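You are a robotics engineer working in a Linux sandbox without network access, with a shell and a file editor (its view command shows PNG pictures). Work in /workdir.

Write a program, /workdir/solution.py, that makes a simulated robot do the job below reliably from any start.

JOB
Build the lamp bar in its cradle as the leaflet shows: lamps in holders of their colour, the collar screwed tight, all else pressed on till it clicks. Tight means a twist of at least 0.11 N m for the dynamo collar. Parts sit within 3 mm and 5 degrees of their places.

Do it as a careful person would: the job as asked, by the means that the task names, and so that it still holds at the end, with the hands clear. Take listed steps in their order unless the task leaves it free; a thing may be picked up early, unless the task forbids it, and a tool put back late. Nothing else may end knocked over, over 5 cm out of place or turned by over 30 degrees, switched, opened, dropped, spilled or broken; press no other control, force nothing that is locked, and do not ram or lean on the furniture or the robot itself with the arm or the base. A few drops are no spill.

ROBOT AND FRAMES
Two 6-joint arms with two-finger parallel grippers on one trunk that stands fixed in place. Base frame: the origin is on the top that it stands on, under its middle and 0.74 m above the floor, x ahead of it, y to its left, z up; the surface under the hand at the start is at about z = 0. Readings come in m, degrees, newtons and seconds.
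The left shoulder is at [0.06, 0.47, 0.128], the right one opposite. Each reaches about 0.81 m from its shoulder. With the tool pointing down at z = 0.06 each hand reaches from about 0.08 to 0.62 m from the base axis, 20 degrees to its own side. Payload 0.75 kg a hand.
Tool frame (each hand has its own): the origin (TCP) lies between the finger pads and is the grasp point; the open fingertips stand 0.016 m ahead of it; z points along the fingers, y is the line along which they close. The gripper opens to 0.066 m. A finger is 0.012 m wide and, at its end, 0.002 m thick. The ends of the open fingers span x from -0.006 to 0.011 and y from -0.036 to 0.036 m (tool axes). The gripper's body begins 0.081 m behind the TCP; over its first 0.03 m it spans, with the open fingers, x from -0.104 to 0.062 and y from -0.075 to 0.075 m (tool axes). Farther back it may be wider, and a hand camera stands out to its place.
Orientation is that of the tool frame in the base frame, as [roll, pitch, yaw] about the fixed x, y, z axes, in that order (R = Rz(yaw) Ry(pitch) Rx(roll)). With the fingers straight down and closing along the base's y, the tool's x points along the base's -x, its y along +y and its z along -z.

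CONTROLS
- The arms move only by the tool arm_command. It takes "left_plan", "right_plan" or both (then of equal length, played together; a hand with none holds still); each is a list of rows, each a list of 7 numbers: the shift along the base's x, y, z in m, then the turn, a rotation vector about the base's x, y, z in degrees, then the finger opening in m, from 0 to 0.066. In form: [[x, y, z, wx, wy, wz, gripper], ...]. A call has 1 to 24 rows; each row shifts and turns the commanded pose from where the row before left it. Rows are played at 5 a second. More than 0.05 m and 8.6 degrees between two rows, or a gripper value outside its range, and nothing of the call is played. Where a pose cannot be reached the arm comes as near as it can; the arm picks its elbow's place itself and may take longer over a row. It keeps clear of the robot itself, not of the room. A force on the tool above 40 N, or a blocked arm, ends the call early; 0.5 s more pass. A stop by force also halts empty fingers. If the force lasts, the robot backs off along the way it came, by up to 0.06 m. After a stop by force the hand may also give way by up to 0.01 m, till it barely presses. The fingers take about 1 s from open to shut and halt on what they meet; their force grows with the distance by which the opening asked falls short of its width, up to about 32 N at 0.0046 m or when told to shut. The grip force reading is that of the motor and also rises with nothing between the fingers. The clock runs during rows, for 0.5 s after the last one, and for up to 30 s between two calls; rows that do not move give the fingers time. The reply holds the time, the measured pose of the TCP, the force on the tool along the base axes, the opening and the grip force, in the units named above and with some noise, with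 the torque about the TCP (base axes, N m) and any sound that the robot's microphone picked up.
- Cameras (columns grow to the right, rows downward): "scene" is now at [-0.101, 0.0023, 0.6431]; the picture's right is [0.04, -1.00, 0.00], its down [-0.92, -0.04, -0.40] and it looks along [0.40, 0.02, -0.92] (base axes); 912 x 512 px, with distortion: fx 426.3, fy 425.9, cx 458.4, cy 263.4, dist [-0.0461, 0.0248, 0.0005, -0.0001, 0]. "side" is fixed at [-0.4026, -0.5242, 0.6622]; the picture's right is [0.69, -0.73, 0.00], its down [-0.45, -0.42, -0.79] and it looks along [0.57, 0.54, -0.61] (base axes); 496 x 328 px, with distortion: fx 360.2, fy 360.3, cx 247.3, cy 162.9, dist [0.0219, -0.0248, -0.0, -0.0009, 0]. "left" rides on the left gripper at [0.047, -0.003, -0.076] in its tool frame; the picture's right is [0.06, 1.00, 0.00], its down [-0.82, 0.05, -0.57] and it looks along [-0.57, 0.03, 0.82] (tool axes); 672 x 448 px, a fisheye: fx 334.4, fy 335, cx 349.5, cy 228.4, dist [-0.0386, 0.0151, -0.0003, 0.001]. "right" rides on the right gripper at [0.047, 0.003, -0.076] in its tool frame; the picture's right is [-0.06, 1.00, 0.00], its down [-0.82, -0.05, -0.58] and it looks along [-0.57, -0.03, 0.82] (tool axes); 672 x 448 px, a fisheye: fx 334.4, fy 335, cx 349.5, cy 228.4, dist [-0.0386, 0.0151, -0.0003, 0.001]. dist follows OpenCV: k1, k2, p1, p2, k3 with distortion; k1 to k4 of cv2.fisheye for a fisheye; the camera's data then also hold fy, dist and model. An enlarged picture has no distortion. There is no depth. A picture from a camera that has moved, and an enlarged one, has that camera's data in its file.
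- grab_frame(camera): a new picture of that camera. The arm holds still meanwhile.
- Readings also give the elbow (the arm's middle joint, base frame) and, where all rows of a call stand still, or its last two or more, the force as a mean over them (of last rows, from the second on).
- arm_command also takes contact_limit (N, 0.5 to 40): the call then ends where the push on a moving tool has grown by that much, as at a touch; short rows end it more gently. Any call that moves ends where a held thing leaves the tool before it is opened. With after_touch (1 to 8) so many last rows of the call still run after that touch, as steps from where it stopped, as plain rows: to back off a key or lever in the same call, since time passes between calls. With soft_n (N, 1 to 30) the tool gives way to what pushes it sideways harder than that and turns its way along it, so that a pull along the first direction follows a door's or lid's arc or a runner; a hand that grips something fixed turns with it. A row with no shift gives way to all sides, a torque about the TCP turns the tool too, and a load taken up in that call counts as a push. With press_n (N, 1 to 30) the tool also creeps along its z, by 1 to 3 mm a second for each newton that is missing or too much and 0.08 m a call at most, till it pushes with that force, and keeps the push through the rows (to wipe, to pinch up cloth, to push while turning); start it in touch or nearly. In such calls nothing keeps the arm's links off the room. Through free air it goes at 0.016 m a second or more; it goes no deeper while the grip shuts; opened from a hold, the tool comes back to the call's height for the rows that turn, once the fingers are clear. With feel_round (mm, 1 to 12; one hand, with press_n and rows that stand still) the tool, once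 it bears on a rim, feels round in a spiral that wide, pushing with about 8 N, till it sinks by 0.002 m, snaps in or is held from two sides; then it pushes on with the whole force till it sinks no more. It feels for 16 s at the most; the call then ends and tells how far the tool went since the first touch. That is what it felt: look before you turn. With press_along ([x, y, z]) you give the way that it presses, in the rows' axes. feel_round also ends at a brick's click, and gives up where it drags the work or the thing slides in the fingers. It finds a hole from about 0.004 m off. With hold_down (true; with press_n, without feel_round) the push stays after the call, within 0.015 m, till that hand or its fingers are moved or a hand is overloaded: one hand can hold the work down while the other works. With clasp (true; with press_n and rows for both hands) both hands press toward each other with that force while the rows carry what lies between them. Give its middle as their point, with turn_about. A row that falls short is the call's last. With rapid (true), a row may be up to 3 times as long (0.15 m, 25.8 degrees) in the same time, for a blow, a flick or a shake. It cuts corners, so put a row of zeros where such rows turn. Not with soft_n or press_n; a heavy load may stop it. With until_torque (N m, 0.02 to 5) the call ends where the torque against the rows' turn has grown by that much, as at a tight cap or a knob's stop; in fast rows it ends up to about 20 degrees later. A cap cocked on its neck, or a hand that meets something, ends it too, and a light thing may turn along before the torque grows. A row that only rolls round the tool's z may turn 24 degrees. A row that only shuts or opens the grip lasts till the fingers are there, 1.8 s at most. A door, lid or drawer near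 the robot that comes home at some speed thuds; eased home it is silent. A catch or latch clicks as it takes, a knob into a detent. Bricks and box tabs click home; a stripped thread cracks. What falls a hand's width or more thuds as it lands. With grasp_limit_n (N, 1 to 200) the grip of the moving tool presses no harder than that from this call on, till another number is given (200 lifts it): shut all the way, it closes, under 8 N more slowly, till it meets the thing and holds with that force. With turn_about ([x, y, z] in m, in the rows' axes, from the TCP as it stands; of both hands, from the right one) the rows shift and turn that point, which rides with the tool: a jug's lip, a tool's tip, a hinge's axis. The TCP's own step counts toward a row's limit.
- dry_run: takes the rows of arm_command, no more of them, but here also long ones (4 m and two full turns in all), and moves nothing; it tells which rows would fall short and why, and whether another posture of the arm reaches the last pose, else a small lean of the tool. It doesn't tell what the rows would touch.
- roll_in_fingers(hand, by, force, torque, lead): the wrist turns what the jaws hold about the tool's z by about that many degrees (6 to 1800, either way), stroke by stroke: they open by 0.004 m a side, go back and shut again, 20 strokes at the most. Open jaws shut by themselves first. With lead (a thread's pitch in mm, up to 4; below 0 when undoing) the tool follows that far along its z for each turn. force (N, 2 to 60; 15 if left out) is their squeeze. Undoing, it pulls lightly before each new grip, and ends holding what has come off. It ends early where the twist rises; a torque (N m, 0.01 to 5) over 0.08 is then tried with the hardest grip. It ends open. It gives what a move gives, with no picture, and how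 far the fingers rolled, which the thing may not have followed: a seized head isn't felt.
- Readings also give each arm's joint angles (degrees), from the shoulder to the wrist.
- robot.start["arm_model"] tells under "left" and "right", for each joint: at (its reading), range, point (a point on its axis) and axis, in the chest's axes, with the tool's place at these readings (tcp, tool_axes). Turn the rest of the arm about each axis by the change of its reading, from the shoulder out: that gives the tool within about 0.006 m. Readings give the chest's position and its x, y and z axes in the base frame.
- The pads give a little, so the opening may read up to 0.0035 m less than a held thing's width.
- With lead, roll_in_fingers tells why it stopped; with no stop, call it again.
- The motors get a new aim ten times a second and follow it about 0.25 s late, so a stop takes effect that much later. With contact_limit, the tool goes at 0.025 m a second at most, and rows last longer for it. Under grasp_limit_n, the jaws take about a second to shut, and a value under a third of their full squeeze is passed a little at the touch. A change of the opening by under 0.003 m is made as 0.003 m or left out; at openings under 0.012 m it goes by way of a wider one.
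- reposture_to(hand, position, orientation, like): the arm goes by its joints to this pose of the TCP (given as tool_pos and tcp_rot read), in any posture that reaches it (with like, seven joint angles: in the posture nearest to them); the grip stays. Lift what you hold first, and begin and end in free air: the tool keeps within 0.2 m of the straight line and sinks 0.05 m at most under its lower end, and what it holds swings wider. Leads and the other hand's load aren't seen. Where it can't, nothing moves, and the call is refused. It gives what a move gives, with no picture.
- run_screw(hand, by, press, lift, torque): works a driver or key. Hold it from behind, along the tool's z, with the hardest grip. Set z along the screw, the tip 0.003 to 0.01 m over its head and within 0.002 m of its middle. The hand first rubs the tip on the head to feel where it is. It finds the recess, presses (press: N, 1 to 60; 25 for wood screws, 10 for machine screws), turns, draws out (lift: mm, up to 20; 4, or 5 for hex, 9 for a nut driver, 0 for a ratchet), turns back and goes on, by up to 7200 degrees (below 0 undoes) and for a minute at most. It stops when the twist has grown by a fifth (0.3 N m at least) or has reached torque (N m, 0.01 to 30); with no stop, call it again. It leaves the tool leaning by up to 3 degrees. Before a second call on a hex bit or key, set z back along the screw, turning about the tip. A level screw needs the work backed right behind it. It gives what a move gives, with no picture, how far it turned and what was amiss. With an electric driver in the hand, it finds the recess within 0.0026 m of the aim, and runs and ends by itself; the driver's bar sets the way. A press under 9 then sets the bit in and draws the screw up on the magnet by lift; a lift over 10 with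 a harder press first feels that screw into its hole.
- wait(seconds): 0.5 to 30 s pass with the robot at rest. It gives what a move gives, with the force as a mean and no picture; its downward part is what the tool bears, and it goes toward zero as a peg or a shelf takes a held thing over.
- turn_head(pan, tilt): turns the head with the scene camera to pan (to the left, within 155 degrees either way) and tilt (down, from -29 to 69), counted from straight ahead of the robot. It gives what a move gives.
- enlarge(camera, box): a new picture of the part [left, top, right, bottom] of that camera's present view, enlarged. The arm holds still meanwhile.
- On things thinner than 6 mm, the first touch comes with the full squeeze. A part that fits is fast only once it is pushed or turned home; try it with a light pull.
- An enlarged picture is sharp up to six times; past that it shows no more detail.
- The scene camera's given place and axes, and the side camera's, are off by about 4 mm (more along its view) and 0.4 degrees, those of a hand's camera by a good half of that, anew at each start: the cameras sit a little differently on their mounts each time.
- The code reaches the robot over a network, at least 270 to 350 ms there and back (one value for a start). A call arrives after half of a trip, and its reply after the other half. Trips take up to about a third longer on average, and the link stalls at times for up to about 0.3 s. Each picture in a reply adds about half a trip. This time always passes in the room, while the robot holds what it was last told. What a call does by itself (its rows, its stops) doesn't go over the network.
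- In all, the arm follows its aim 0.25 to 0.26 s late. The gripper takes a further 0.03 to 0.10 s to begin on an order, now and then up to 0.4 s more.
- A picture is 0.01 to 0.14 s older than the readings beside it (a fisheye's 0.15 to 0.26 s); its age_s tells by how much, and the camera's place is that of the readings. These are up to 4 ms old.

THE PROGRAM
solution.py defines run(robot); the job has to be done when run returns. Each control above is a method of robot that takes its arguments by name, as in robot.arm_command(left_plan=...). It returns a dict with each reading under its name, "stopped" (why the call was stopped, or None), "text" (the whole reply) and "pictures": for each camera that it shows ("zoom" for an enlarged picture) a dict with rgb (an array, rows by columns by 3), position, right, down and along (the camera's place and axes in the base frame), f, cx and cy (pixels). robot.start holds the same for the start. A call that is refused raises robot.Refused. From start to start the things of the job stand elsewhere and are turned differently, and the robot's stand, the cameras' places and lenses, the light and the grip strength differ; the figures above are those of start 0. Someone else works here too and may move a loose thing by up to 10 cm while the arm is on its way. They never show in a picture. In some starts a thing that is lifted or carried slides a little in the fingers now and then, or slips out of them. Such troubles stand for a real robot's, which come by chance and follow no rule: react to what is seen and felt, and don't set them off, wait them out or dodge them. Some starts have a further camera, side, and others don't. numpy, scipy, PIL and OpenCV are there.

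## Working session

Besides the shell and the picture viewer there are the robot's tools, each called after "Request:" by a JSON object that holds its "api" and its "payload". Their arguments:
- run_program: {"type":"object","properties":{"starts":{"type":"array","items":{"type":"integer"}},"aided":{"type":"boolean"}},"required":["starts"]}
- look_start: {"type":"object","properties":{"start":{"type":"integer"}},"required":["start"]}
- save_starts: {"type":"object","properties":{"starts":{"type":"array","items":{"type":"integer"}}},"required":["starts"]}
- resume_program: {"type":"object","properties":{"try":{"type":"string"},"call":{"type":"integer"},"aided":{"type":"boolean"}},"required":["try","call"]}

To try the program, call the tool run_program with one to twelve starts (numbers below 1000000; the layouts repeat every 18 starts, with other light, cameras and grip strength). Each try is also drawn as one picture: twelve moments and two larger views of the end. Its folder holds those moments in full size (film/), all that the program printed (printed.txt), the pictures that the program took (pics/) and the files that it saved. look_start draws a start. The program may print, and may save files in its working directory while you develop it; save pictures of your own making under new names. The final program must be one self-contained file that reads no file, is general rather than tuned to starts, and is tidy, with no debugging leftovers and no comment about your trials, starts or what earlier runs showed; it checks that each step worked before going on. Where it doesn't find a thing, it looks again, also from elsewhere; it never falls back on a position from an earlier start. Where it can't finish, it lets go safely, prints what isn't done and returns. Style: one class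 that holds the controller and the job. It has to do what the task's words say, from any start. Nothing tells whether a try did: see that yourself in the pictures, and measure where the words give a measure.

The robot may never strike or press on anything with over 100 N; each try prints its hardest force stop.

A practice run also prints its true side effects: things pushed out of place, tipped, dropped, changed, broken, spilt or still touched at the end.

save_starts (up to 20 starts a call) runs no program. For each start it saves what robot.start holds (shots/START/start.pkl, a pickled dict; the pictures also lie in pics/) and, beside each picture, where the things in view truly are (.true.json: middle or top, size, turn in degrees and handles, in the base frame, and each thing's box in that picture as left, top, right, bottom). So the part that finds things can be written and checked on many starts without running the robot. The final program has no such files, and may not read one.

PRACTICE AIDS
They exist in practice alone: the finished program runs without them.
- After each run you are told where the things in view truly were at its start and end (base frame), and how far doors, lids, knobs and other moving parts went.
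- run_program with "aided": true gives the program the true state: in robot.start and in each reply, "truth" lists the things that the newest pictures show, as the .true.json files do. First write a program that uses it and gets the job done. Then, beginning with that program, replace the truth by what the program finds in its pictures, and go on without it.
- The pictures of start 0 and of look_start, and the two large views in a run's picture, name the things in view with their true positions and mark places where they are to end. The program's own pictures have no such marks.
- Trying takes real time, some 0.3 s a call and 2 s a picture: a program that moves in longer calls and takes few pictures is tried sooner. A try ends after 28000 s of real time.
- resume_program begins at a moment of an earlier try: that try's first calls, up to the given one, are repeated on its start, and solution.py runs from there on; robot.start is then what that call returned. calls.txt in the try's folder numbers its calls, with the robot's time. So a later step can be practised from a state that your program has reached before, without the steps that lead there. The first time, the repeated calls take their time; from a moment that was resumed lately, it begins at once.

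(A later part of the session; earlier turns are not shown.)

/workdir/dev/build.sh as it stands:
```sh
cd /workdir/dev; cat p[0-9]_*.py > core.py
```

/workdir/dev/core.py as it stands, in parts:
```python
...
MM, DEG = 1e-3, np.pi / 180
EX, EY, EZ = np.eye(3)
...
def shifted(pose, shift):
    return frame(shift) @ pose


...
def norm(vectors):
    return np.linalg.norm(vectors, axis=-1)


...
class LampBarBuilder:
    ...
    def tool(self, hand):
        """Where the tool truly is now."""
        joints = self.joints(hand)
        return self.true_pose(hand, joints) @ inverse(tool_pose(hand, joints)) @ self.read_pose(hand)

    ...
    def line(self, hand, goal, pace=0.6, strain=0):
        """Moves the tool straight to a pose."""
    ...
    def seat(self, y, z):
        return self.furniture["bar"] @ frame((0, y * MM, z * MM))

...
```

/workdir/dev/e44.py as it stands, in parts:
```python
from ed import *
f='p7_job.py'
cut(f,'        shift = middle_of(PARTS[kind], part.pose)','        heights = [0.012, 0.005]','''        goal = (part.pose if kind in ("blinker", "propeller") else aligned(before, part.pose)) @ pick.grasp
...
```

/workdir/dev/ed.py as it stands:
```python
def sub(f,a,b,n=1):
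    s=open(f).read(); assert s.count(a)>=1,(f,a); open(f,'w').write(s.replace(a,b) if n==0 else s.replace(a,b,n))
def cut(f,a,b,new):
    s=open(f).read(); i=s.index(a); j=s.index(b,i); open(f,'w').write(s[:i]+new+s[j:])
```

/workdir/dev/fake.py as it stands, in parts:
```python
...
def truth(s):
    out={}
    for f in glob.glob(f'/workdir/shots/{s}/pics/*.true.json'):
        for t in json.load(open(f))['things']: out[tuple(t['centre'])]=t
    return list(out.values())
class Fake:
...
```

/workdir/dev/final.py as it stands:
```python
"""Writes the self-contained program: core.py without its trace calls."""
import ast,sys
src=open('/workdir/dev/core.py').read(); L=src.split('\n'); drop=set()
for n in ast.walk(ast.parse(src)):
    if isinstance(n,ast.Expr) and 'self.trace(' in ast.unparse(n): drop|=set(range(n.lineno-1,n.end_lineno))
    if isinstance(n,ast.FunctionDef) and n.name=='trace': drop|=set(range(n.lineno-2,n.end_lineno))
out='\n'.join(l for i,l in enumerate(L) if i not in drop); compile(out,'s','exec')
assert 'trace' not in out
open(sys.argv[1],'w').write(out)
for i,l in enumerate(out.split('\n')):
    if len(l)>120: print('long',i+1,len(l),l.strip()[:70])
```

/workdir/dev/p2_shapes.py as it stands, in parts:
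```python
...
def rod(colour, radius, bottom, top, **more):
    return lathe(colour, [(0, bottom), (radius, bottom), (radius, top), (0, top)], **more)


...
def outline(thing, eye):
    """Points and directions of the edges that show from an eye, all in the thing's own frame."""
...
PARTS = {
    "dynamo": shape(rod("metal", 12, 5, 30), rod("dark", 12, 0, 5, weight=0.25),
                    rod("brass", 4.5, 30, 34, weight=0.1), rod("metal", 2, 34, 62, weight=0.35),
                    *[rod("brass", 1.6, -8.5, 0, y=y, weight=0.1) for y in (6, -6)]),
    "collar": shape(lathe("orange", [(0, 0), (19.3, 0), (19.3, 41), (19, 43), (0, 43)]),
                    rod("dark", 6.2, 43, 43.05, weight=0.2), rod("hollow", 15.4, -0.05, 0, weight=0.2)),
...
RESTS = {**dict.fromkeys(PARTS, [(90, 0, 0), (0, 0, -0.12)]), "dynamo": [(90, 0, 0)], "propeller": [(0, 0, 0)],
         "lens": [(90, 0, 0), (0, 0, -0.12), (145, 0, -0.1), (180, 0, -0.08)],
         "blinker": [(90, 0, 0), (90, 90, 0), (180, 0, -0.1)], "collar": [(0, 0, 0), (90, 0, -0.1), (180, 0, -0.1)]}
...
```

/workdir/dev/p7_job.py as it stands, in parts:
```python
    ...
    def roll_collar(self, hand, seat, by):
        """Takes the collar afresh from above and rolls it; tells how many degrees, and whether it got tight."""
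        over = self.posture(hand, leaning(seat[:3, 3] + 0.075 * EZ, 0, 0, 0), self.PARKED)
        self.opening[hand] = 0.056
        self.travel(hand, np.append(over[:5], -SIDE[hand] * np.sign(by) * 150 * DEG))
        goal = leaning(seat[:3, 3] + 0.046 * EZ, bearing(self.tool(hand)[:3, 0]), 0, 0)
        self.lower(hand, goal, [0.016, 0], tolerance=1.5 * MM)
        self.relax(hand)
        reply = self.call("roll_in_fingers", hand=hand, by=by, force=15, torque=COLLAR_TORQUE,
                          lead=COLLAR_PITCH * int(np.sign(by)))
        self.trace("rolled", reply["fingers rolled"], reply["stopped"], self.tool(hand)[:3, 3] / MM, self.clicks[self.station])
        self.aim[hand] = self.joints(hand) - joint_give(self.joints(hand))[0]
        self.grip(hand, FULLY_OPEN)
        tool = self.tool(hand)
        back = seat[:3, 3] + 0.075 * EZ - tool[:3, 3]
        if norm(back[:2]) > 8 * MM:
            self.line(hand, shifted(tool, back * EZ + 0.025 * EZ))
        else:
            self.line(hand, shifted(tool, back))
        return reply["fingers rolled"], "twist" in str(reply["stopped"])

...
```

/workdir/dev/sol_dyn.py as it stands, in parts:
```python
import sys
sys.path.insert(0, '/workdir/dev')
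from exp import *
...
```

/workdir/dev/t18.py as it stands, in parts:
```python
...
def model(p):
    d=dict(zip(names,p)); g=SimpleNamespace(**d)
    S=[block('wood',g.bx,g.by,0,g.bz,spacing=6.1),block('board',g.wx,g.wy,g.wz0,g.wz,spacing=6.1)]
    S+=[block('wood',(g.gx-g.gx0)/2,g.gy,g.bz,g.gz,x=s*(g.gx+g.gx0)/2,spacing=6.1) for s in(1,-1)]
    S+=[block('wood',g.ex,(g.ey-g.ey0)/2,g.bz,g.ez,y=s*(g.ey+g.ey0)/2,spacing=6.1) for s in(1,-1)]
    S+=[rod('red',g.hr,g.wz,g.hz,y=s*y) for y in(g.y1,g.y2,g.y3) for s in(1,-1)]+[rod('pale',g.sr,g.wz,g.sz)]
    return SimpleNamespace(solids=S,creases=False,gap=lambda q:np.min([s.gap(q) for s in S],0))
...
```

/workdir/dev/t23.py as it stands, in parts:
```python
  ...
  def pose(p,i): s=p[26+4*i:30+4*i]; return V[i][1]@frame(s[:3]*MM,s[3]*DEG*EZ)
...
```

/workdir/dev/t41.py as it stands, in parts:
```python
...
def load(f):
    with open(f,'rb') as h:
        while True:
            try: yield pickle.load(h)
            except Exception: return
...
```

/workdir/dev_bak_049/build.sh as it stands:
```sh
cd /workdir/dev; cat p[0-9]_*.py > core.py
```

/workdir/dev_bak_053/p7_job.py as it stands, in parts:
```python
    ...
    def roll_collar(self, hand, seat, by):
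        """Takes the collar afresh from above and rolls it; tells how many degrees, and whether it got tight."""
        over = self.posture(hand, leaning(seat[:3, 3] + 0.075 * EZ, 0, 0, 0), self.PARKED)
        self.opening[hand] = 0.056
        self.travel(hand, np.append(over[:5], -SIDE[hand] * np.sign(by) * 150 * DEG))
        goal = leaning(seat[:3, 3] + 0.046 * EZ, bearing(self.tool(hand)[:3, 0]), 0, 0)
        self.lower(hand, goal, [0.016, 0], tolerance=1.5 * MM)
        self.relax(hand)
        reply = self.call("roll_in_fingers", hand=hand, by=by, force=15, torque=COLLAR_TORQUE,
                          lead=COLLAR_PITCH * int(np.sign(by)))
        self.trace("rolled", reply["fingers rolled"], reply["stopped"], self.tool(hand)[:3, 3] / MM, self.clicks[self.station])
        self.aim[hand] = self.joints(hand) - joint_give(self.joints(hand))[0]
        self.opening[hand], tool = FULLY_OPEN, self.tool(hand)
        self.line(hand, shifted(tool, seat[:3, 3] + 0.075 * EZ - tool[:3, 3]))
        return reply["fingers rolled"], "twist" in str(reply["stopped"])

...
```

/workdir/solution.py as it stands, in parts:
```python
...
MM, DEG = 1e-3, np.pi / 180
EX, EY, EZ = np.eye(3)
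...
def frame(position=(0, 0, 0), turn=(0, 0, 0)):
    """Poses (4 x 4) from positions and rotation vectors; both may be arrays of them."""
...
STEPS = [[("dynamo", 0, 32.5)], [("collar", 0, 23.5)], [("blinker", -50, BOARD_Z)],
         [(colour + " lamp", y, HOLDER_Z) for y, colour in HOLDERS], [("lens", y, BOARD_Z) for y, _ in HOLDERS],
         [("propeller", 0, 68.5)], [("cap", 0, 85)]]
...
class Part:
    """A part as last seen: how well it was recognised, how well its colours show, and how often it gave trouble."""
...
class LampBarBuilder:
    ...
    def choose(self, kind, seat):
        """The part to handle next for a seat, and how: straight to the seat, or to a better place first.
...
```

View /tmp/w/up.png

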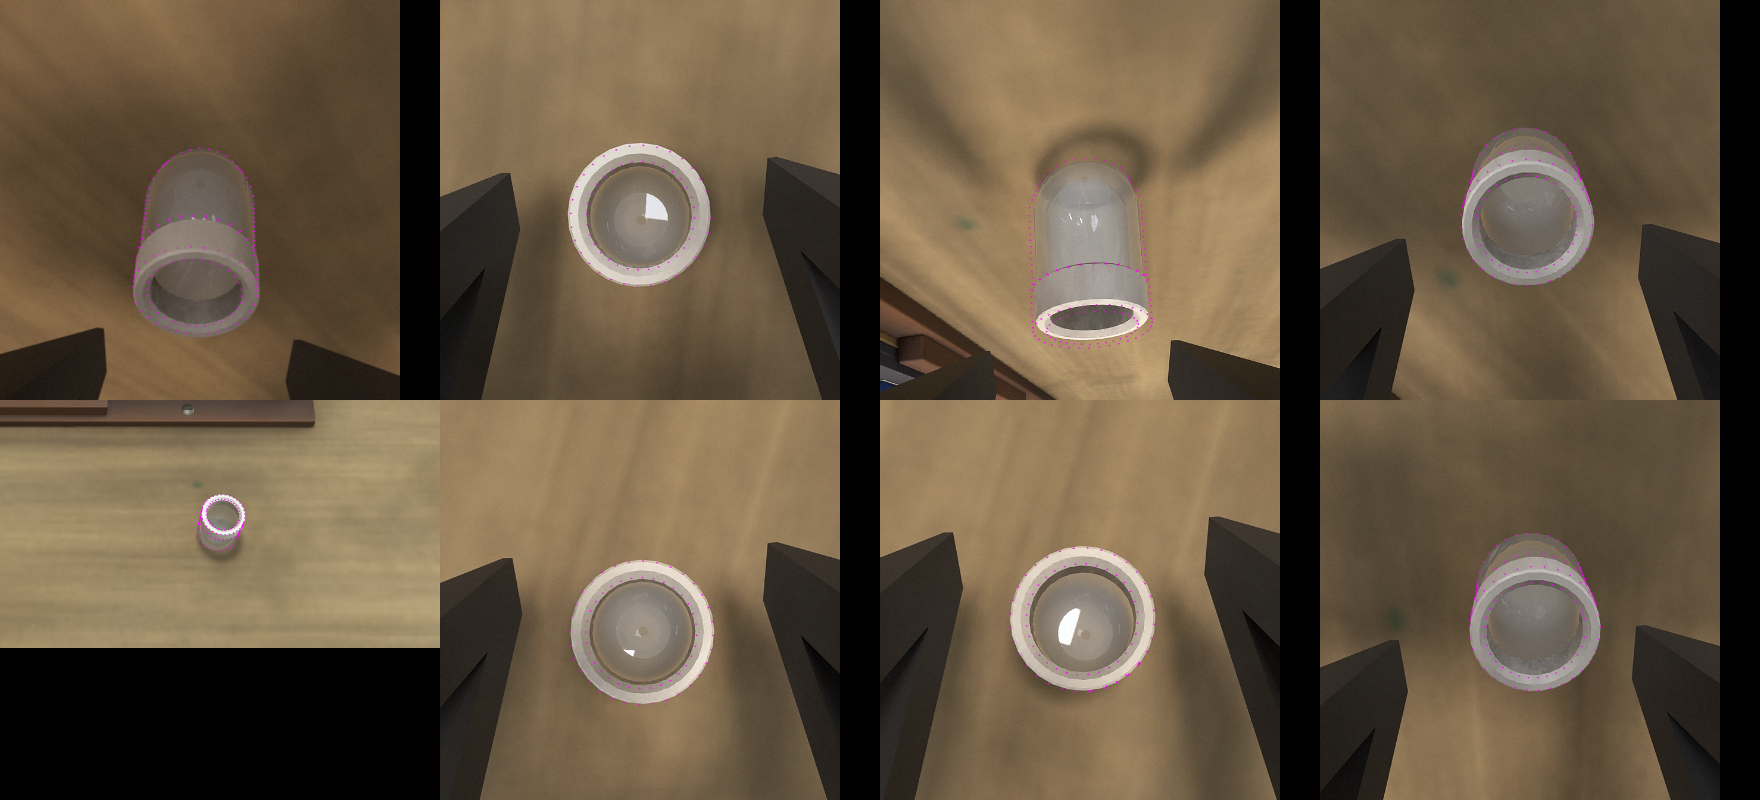

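```bash
cd /workdir/dev; export OMP_NUM_THREADS=1; python - <<'EOF'
import sys; sys.path.insert(0,'/workdir/dev')
from ed import *
sub('p2_shapes.py','(145, 0, -0.1), (180, 0, -0.08)],','(180, 0, -0.06), (145, 0, -0.16)],')
sub('p7_job.py','''        back = seat[:3, 3] + 0.075 * EZ - tool[:3, 3]
        if norm(back[:2]) > 8 * MM:
            self.line(hand, shifted(tool, back * EZ + 0.025 * EZ))
        else:
            self.line(hand, shifted(tool, back))
''','''        self.line(hand, shifted(tool, seat[:3, 3] + 0.075 * EZ - tool[:3, 3]))
''')
EOF
cat probe2.py; cat ../runs/055_start192/printed.txt; ls ../runs | tail -5; python - <<'EOF'
import json,glob
for f in sorted(glob.glob('/workdir/runs/053_start192/pics/1[0-9][0-9]_*.json'))[:12]:
    d=json.load(open(f)); print(f[-16:],d['position'])
EOF
```

```text
def run(robot):
    def show(s):
        print({k: v for k, v in s.items() if k in ("clock", "stopped", "right_tool_pos", "right_tcp_rot", "right_force", "right_wrist_torque", "right_gripper_width", "right_joint angles", "fingers rolled")})
        print([l for l in s["text"].split("\n") if not l.startswith(("left_", "right_", "chest", "head", "clock"))])
    show(robot.start)
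    robot.enlarge(camera="scene", box=[330, 160, 560, 290])
    robot.grab_frame(camera="right")
    show(robot.roll_in_fingers(hand="right", by=1440, force=15, torque=0.19, lead=2))
    robot.enlarge(camera="scene", box=[330, 160, 560, 290])
    robot.grab_frame(camera="right")
{'stopped': 'the grip shut on nothing', 'clock': 360.0, 'right_tool_pos': [0.2545, 0.057, 0.0835], 'right_tcp_rot': [-177.0, -6.1, 96.5], 'right_force': [-0.4, -2.1, -0.6], 'right_wrist_torque': [0.04, -0.03, 0.0], 'right_gripper_width': 0.0, 'right_joint angles': [67.8, 43.2, 0.0, 51.5, 5.6, 81.4, 150.4], 'fingers rolled': 250.0}
['fingers rolled: 250.0', 'strokes: 2', 'stopped: the grip shut on nothing']
053_start192
053_start194
053_start206
054_start192
055_start192
cs/113_zoom.json [0.422, -0.2277, 0.1555]
cs/121_zoom.json [0.2522, -0.0097, 0.2227]
cs/122_zoom.json [-0.0962, -0.0, 0.6471]
s/123_right.json [0.2521, -0.0098, 0.2229]
```

```bash
cd /workdir/dev; head -c 900 ../runs/054_start192/printed.txt; python - <<'EOF'
import re
t=open('/workdir/runs/054_start192/printed.txt').read()
p=eval(t.split('\n')[0])['right_tool_pos']; print(p)
src=f'''import numpy as np
def run(robot):
    step = (np.array({p}) + [0, 0, 0.029] - robot.start["right_tool_pos"]) / 2
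    if OPEN_FIRST:
        print(robot.arm_command(right_plan=[[0, 0, 0, 0, 0, 0, 0.066]])["right_gripper_width"])
    r = robot.arm_command(right_plan=[[*step, 0, 0, 0, 0.066]] * 2 + [[0, 0, 0, 0, 0, 0, 0.066]])
    print(step * 2, r["right_tool_pos"], r["right_gripper_width"], r["right_force"])
    robot.arm_command(right_plan=[[0, 0, 0.04, 0, 0, 0, 0.066]] * 2)
'''
open('/workdir/dev/probe3a.py','w').write('OPEN_FIRST = False\n'+src)
open('/workdir/dev/probe3b.py','w').write('OPEN_FIRST = True\n'+src)
EOF
cp probe3a.py ../solution.py
```

```text
{'stopped': None, 'clock': 335.1, 'right_tool_pos': [0.2637, 0.0387, 0.0791], 'right_tcp_rot': [-174.1, 1.5, 34.8], 'right_force': [-2.3, -4.0, -0.8], 'right_wrist_torque': [-0.05, -0.04, -0.04], 'right_gripper_width': 0.056, 'right_joint angles': [66.1, 41.5, 0.0, 55.3, 5.8, 81.4, -149.5]}
["right joints allow a turn about the tool's z of: [320.0, -20.0]"]
{'stopped': 'the twist at the wrist rose to the torque asked for', 'clock': 394.8, 'right_tool_pos': [0.2618, 0.0396, 0.069], 'right_tcp_rot': [-178.1, -6.6, 120.6], 'right_force': [-0.2, 1.6, -0.7], 'right_wrist_torque': [0.04, -0.09, -0.07], 'right_gripper_width': 0.0659, 'right_joint angles': [66.0, 41.4, 0.0, 57.4, 6.6, 78.9, 124.1], 'fingers rolled': 250.0}
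['fingers rolled: 250.0', 'strokes: 3', 'stopped: the twist at the wrist rose to the torque asked for']
[0.2637, 0.0387, 0.0791]
```

Request:
{"api": "resume_program", "payload": {"try": "053_start192", "call": 128}}

```text
start 192: the program ran to its end; ended at 363 s after 2 calls; force stops 0; side effects: none; picture: runs/056_start192/film.png
truly, at the start (base frame, m): dynamo middle [0.319, -0.111, 0.012], turned 7.0 degrees; dynamo collar middle [0.463, -0.199, 0.027], turned 101.0 degrees; blinker block middle [0.419, -0.334, 0.007], turned -113.0 degrees; red lamp middle [0.326, 0.147, 0.007], turned -107.0 degrees; green lamp middle [0.496, 0.324, 0.007], turned 153.0 degrees; yellow lamp middle [0.145, 0.288, 0.007], turned 138.0 degrees; yellow lamp middle [0.521, 0.266, 0.007], turned -22.0 degrees; green lamp middle [0.289, 0.278, 0.007], turned 111.0 degrees; red lamp middle [0.414, 0.04, 0.007], turned -175.0 degrees; lamp lens middle [0.422, 0.241, 0.018], turned 129.0 degrees; lamp lens middle [0.285, 0.412, 0.012], turned -89.0 degrees; lamp lens middle [0.478, 0.158, 0.012], turned -160.0 degrees; lamp lens middle [0.343, 0.046, 0.012], turned 177.0 degrees; lamp lens middle [0.33, 0.214, 0.012], turned 92.0 degrees; lamp lens middle [0.232, 0.311, 0.012], turned -105.0 degrees; propeller middle [0.191, -0.286, 0.008], turned 53.0 degrees
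truly, at the end (base frame, m): dynamo middle [0.281, 0.036, 0.064], turned -90.0 degrees; dynamo collar middle [0.277, 0.036, 0.05], turned 136.0 degrees; blinker block middle [0.419, -0.334, 0.007], turned -113.0 degrees; red lamp middle [0.326, 0.147, 0.007], turned -107.0 degrees; green lamp middle [0.496, 0.324, 0.007], turned 153.0 degrees; yellow lamp middle [0.145, 0.288, 0.007], turned 138.0 degrees; yellow lamp middle [0.521, 0.266, 0.007], turned -22.0 degrees; green lamp middle [0.289, 0.278, 0.007], turned 111.0 degrees; red lamp middle [0.414, 0.04, 0.007], turned -175.0 degrees; lamp lens middle [0.422, 0.241, 0.018], turned 129.0 degrees; lamp lens middle [0.285, 0.412, 0.012], turned -89.0 degrees; lamp lens middle [0.478, 0.158, 0.012], turned -160.0 degrees; lamp lens middle [0.343, 0.046, 0.012], turned 177.0 degrees; lamp lens middle [0.33, 0.214, 0.012], turned 92.0 degrees; lamp lens middle [0.232, 0.311, 0.012], turned -105.0 degrees; propeller middle [0.191, -0.286, 0.008], turned 53.0 degrees
[ 0.0092 -0.0183  0.0246] [0.2627, 0.0406, 0.1009] 0.0659 [3.4, 9.1, -0.8]
```

```bash
cd /workdir/dev; cp probe3b.py ../solution.py
```

```text
(no output)
```

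Request:
{"api": "resume_program", "payload": {"try": "053_start192", "call": 128}}

```text
start 192: the program ran to its end; ended at 365 s after 3 calls; force stops 0; side effects: none; picture: runs/057_start192/film.png
truly, at the start (base frame, m): dynamo middle [0.319, -0.111, 0.012], turned 7.0 degrees; dynamo collar middle [0.463, -0.199, 0.027], turned 101.0 degrees; blinker block middle [0.419, -0.334, 0.007], turned -113.0 degrees; red lamp middle [0.326, 0.147, 0.007], turned -107.0 degrees; green lamp middle [0.496, 0.324, 0.007], turned 153.0 degrees; yellow lamp middle [0.145, 0.288, 0.007], turned 138.0 degrees; yellow lamp middle [0.521, 0.266, 0.007], turned -22.0 degrees; green lamp middle [0.289, 0.278, 0.007], turned 111.0 degrees; red lamp middle [0.414, 0.04, 0.007], turned -175.0 degrees; lamp lens middle [0.422, 0.241, 0.018], turned 129.0 degrees; lamp lens middle [0.285, 0.412, 0.012], turned -89.0 degrees; lamp lens middle [0.478, 0.158, 0.012], turned -160.0 degrees; lamp lens middle [0.343, 0.046, 0.012], turned 177.0 degrees; lamp lens middle [0.33, 0.214, 0.012], turned 92.0 degrees; lamp lens middle [0.232, 0.311, 0.012], turned -105.0 degrees; propeller middle [0.191, -0.286, 0.008], turned 53.0 degrees
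truly, at the end (base frame, m): dynamo middle [0.27, 0.036, 0.06], turned -91.0 degrees; dynamo collar middle [0.27, 0.036, 0.045], turned 136.0 degrees; blinker block middle [0.419, -0.334, 0.007], turned -113.0 degrees; red lamp middle [0.326, 0.147, 0.007], turned -107.0 degrees; green lamp middle [0.496, 0.324, 0.007], turned 153.0 degrees; yellow lamp middle [0.145, 0.288, 0.007], turned 138.0 degrees; yellow lamp middle [0.521, 0.266, 0.007], turned -22.0 degrees; green lamp middle [0.289, 0.278, 0.007], turned 111.0 degrees; red lamp middle [0.414, 0.04, 0.007], turned -175.0 degrees; lamp lens middle [0.422, 0.241, 0.018], turned 129.0 degrees; lamp lens middle [0.285, 0.412, 0.012], turned -89.0 degrees; lamp lens middle [0.478, 0.158, 0.012], turned -160.0 degrees; lamp lens middle [0.343, 0.046, 0.012], turned 177.0 degrees; lamp lens middle [0.33, 0.214, 0.012], turned 92.0 degrees; lamp lens middle [0.232, 0.311, 0.012], turned -105.0 degrees; propeller middle [0.191, -0.286, 0.008], turned 53.0 degrees
0.0655
[ 0.0092 -0.0183  0.0246] [0.2615, 0.0413, 0.1019] 0.0655 [3.7, 9.5, 0.5]
```

```bash
cd /workdir/dev; export OMP_NUM_THREADS=1; sh build.sh; python final.py ../solution.py; cat t6.py
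```

```text
from fake import *
import sys,os
ims=[]
NM={'lens':'lamp lens','collar':'dynamo collar','blinker':'blinker block'}
CZ={'lens':17,'collar':21.5,'blinker':8.3,'dynamo':26.5,'propeller':8}
for n in map(int,sys.argv[1:]):
    t=time.time(); F=Fake(n); b=LampBarBuilder(F); b.map_workplace(); b.survey(); T=truth(n); v=b.wide['scene']
    cnt={k:sum(p.kind==k for p in b.loose) for k in KIT}
    E=[]
    for p in b.loose:
        c=(p.pose@[0,0,CZ.get(p.kind,5)*MM,1])[:3]; o=[x for x in T if x['name']==NM.get(p.kind,p.kind)]
        if o:
            x=min(o,key=lambda x:norm(c-x['centre'])); E.append((p.kind,(c-x['centre'])*1000,np.degrees(np.arccos(p.pose[2,2])),x['tilt'],p.merit))
    m=np.median([e[1] for e in E],0)*[1,1,0]
    print(n,'count',{k:c for k,c in cnt.items() if c!=KIT[k]},'pics',F.n,'t',round(time.time()-t),'shift',m.round(1),'minmerit',round(min(p.merit for p in b.loose),2),flush=True)
    for k,d,a,a0,me in E:
        if (norm(d-m)>2.5 and k!='propeller') or norm(d-m)>20 or abs(a-a0)>7: print('    ',k,(d-m).round(1),round(a),a0,round(me,2))
    pickle.dump((b.furniture,b.leaflet,b.loose),open(f'lay{n}.pkl','wb'))
```

```bash
cd /workdir/dev; export OMP_NUM_THREADS=1; python - <<'EOF'
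from fake import *
for n in range(18):
    print(n,[(t['name'],t['tilt']) for t in truth(n) if 'tilt' in t and 'lens' in t['name'] and abs(t['tilt']-90)>5],end='; ')
EOF
sed -i 's/b.survey();/b.survey(fallen=False);/' t6.py; timeout 280 python t6.py 12 7 16 3 8 2>&1 | tail -30
```

```text
0 []; 1 []; 2 []; 3 []; 4 [('lamp lens', 104)]; 5 []; 6 []; 7 []; 8 []; 9 []; 10 []; 11 []; 12 []; 13 [('lamp lens', 104)]; 14 [('lamp lens', 109)]; 15 []; 16 []; 17 []; 12 count {} pics 21 t 30 shift [7.3 3.  0. ] minmerit 1.42
     blinker [ 3.3 -0.7 -0.5] 90 90 1.57
7 count {} pics 17 t 27 shift [ 6.8  3.1 -0. ] minmerit 1.23
     dynamo [ 2.8 -1.2 -0.1] 90 90 1.4
16 count {} pics 19 t 32 shift [5.  2.3 0. ] minmerit 1.33
3 count {} pics 20 t 33 shift [-2.1 -1.7  0. ] minmerit 1.3
     red lamp [ 3.   1.8 -1.2] 90 90 1.66
8 count {} pics 23 t 40 shift [1.  0.2 0. ] minmerit 1.38
     blinker [ 4.1 -0.9 -0.5] 90 90 1.68
     green lamp [-1.7 -3.   0. ] 90 90 1.61
     green lamp [ 3.7  0.6 -0.1] 90 90 1.67
```

```bash
cd /workdir/dev; export OMP_NUM_THREADS=1; cat > t_up2.py <<'EOF'
from fake import *
F=Fake(7); b=LampBarBuilder(F); b.reply=dict(b.reply,**F.park); b.furniture,b.leaflet,loose=pickle.load(open('lay7.pkl','rb'))
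b.fitted=[Part(k,b.seat(y,z)) for s in STEPS[:5] for k,y,z in s][:-1]
for xy in [(0.14,-0.09),(0.35,0.45),(0.4,-0.1),(0.33,0.1)]:
    b.loose=[p for p in loose if p.kind in('cap','propeller')]+[Part('lens',frame((*xy,0.034),np.pi*EX))]
    t=time.time(); part,pick=b.choose('lens',b.seat(-165,22))
    tool=part.pose@pick.grasp
    print(xy,pick.hand,round(pick.cost,1),'hand lean',np.arccos(-tool[2,2])/DEG,'grasp',(pick.grasp[:3,3]/MM).round(),'cam',pick.grasp[2,0].round(2),'rest tilt',np.arccos(pick.rest[2,2])/DEG,pick.rest[:3,3].round(3),'lean there',np.arccos(-(pick.rest@pick.grasp)[2,2])/DEG,round(time.time()-t))
EOF
python t_up2.py; python -m pyflakes ../solution.py 2>&1 | head; awk 'length>125' ../solution.py; diff ../solution_053.py ../solution.py
```

```text
(0.14, -0.09) left 2.5 hand lean 45.000000000000014 grasp [ 2. -4. 11.] cam 0.71 rest tilt 89.99999999999999 [ 0.164 -0.085  0.012] lean there 45.00000000000001 4
(0.35, 0.45) left 1.9 hand lean 45.00000000000001 grasp [ 8.  0. 14.] cam -0.71 rest tilt 89.99999999999999 [ 0.171 -0.089  0.012] lean there 45.0 3
(0.4, -0.1) left 2.5 hand lean 45.000000000000014 grasp [-0. -8. 11.] cam -0.71 rest tilt 89.99999999999999 [ 0.171 -0.089  0.012] lean there 45.0 5
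(0.33, 0.1) right 3.7 hand lean 45.0 grasp [ 2.  4. 11.] cam 0.71 rest tilt 89.99999999999999 [ 0.163 -0.116  0.012] lean there 44.999999999999986 5
python3.13: No module named pyflakes
332,333c332,333
<         covered = np.any([other.gap(solid.skin[:, :3] + 0.5 * MM * solid.skin[:, 3:6]) < 0
<                           for other in solids if other is not solid], 0)
---
>         covered = np.any([other.gap(solid.skin[:, :3] + off * MM * solid.skin[:, 3:6]) < 0
>                           for other in solids if other is not solid for off in (0.03, 0.5)], 0)
409,410c409,411
<     "lens": shape(lathe("glass", [(0, 8), (11.9, 8), (11.9, 26), (10, 30.5), (5.5, 33.5), (0, 34)]),
<                   rod("white", 12.3, 0, 8, weight=0.6), rod("glass", 9.5, -0.05, 8.05, weight=0)),
---
>     "lens": shape(lathe("glass", [(0, -0.05), (9.5, -0.05), (9.5, 8), (11.9, 8), (11.9, 26), (10, 30.5), (5.5, 33.5),
>                                   (0, 34)]),
>                   rod("white", 12.3, 0, 8, weight=0.6), rod("glass", 9.5, 8, 8.05, weight=0)),
420c421
<          "lens": [(90, 0, 0), (0, 0, -0.12), (145, 0, -0.1)],
---
>          "lens": [(90, 0, 0), (0, 0, -0.12), (180, 0, -0.06), (145, 0, -0.16)],
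1998c1999,2000
<         self.opening[hand], tool = FULLY_OPEN, self.tool(hand)
---
>         self.grip(hand, FULLY_OPEN)
>         tool = self.tool(hand)
2012a2015,2018
>             elif total > 1.5 * COLLAR_THREAD:
>                 self.park(hand)
>                 if not self.board_is_level():
>                     raise Trouble("the board has come out of its place in the cradle")
```

```bash
cd /workdir/dev; export OMP_NUM_THREADS=1; python - <<'EOF'
import sys; sys.path.insert(0,'/workdir/dev')
from ed import *
sub('p2_shapes.py','(9.5, -0.05), (9.5, 8), (11.9, 8)','(9.5, -0.05), (9.5, 7), (11.9, 8)')
sub('p2_shapes.py','rod("glass", 9.5, 8, 8.05, weight=0)','rod("glass", 9.5, 1, 8.05, weight=0)')
EOF
sh build.sh; python - <<'EOF'
import core, core_old, numpy as np
for el in (-80,-45,-10,10,35,60,85):
    e=0.12*np.array([np.cos(np.radians(el)),0.01,np.sin(np.radians(el))])
    print(el,[(len(o[0]),o[2].sum(),(o[0].mean(0)*1000).round(1).tolist()) for o in (m.outline(m.PARTS['lens'],e) for m in (core_old,core))])
print(core.PARTS['lens'].middle,core_old.PARTS['lens'].middle,core.PARTS['lens'].radius,core_old.PARTS['lens'].radius)
EOF
python t_up.py 2>/dev/null; python final.py ../solution.py; cp ../solution.py ../solution_058.py; python -c "
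import ast;ast.parse(open('/workdir/solution.py').read())"; grep -c trace ../solution.py
```

```text
-80 [(93, np.float64(83.5), [3.2, 0.3, 4.2]), (98, np.float64(87.5), [3.1, 0.3, 4.0])]
-45 [(142, np.float64(123.5), [3.1, 0.0, 9.2]), (136, np.float64(121.0), [2.6, 0.0, 9.0])]
-10 [(156, np.float64(135.5), [2.8, 0.0, 10.7]), (148, np.float64(133.0), [2.1, 0.0, 10.5])]
10 [(158, np.float64(144.0), [2.4, 0.0, 13.0]), (147, np.float64(133.0), [1.8, 0.0, 13.4])]
35 [(160, np.float64(146.0), [1.3, 0.0, 13.2]), (160, np.float64(146.0), [1.3, 0.0, 13.2])]
60 [(153, np.float64(140.0), [1.3, 0.1, 12.0]), (153, np.float64(140.0), [1.3, 0.1, 12.0])]
85 [(93, np.float64(91.0), [0.2, 0.0, 14.2]), (93, np.float64(91.0), [0.2, 0.0, 14.2])]
[-6.37058079e-19 -2.96150447e-20  1.60005901e-02] [-6.81448257e-19  3.21223257e-20  1.91169134e-02] 0.020181894983679217 0.022732056190929224
601 [358. 468.  17.] 90:1.13(c0.65,t90) 0:0.93(c0.49,t0) 145:1.11(c0.62,t133) 180:1.59(c0.88,t180)
622 [ 164. -104.   17.] 90:0.98(c0.42,t90) 0:0.76(c0.12,t0) 145:1.37(c0.62,t161) 180:1.51(c0.57,t180)
626 [ 165. -110.   17.] 90:0.83(c0.55,t90) 0:0.96(c0.62,t0) 145:1.13(c0.65,t157) 180:0.98(c0.60,t180)
635 [ 165. -100.   17.] 90:0.97(c0.56,t90) 0:1.09(c0.57,t0) 145:1.60(c0.76,t153) 180:1.56(c0.75,t180)
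648 [161. -99.  17.] 90:0.96(c0.49,t90) 0:1.08(c0.52,t0) 145:1.16(c0.51,t152) 180:1.39(c0.62,t180)
740 [ 162. -102.   17.] 90:1.01(c0.47,t90) 0:0.71(c0.15,t0) 145:1.39(c0.67,t162) 180:1.51(c0.66,t180)
1104 [161. -98.  17.] 90:1.04(c0.48,t90) 0:1.33(c0.60,t0) 145:1.55(c0.70,t164) 180:1.60(c0.67,t180)
1107 [ 162. -101.   17.] 90:1.01(c0.60,t90) 0:1.06(c0.49,t0) 145:1.59(c0.74,t152) 180:1.57(c0.76,t180)
0
```

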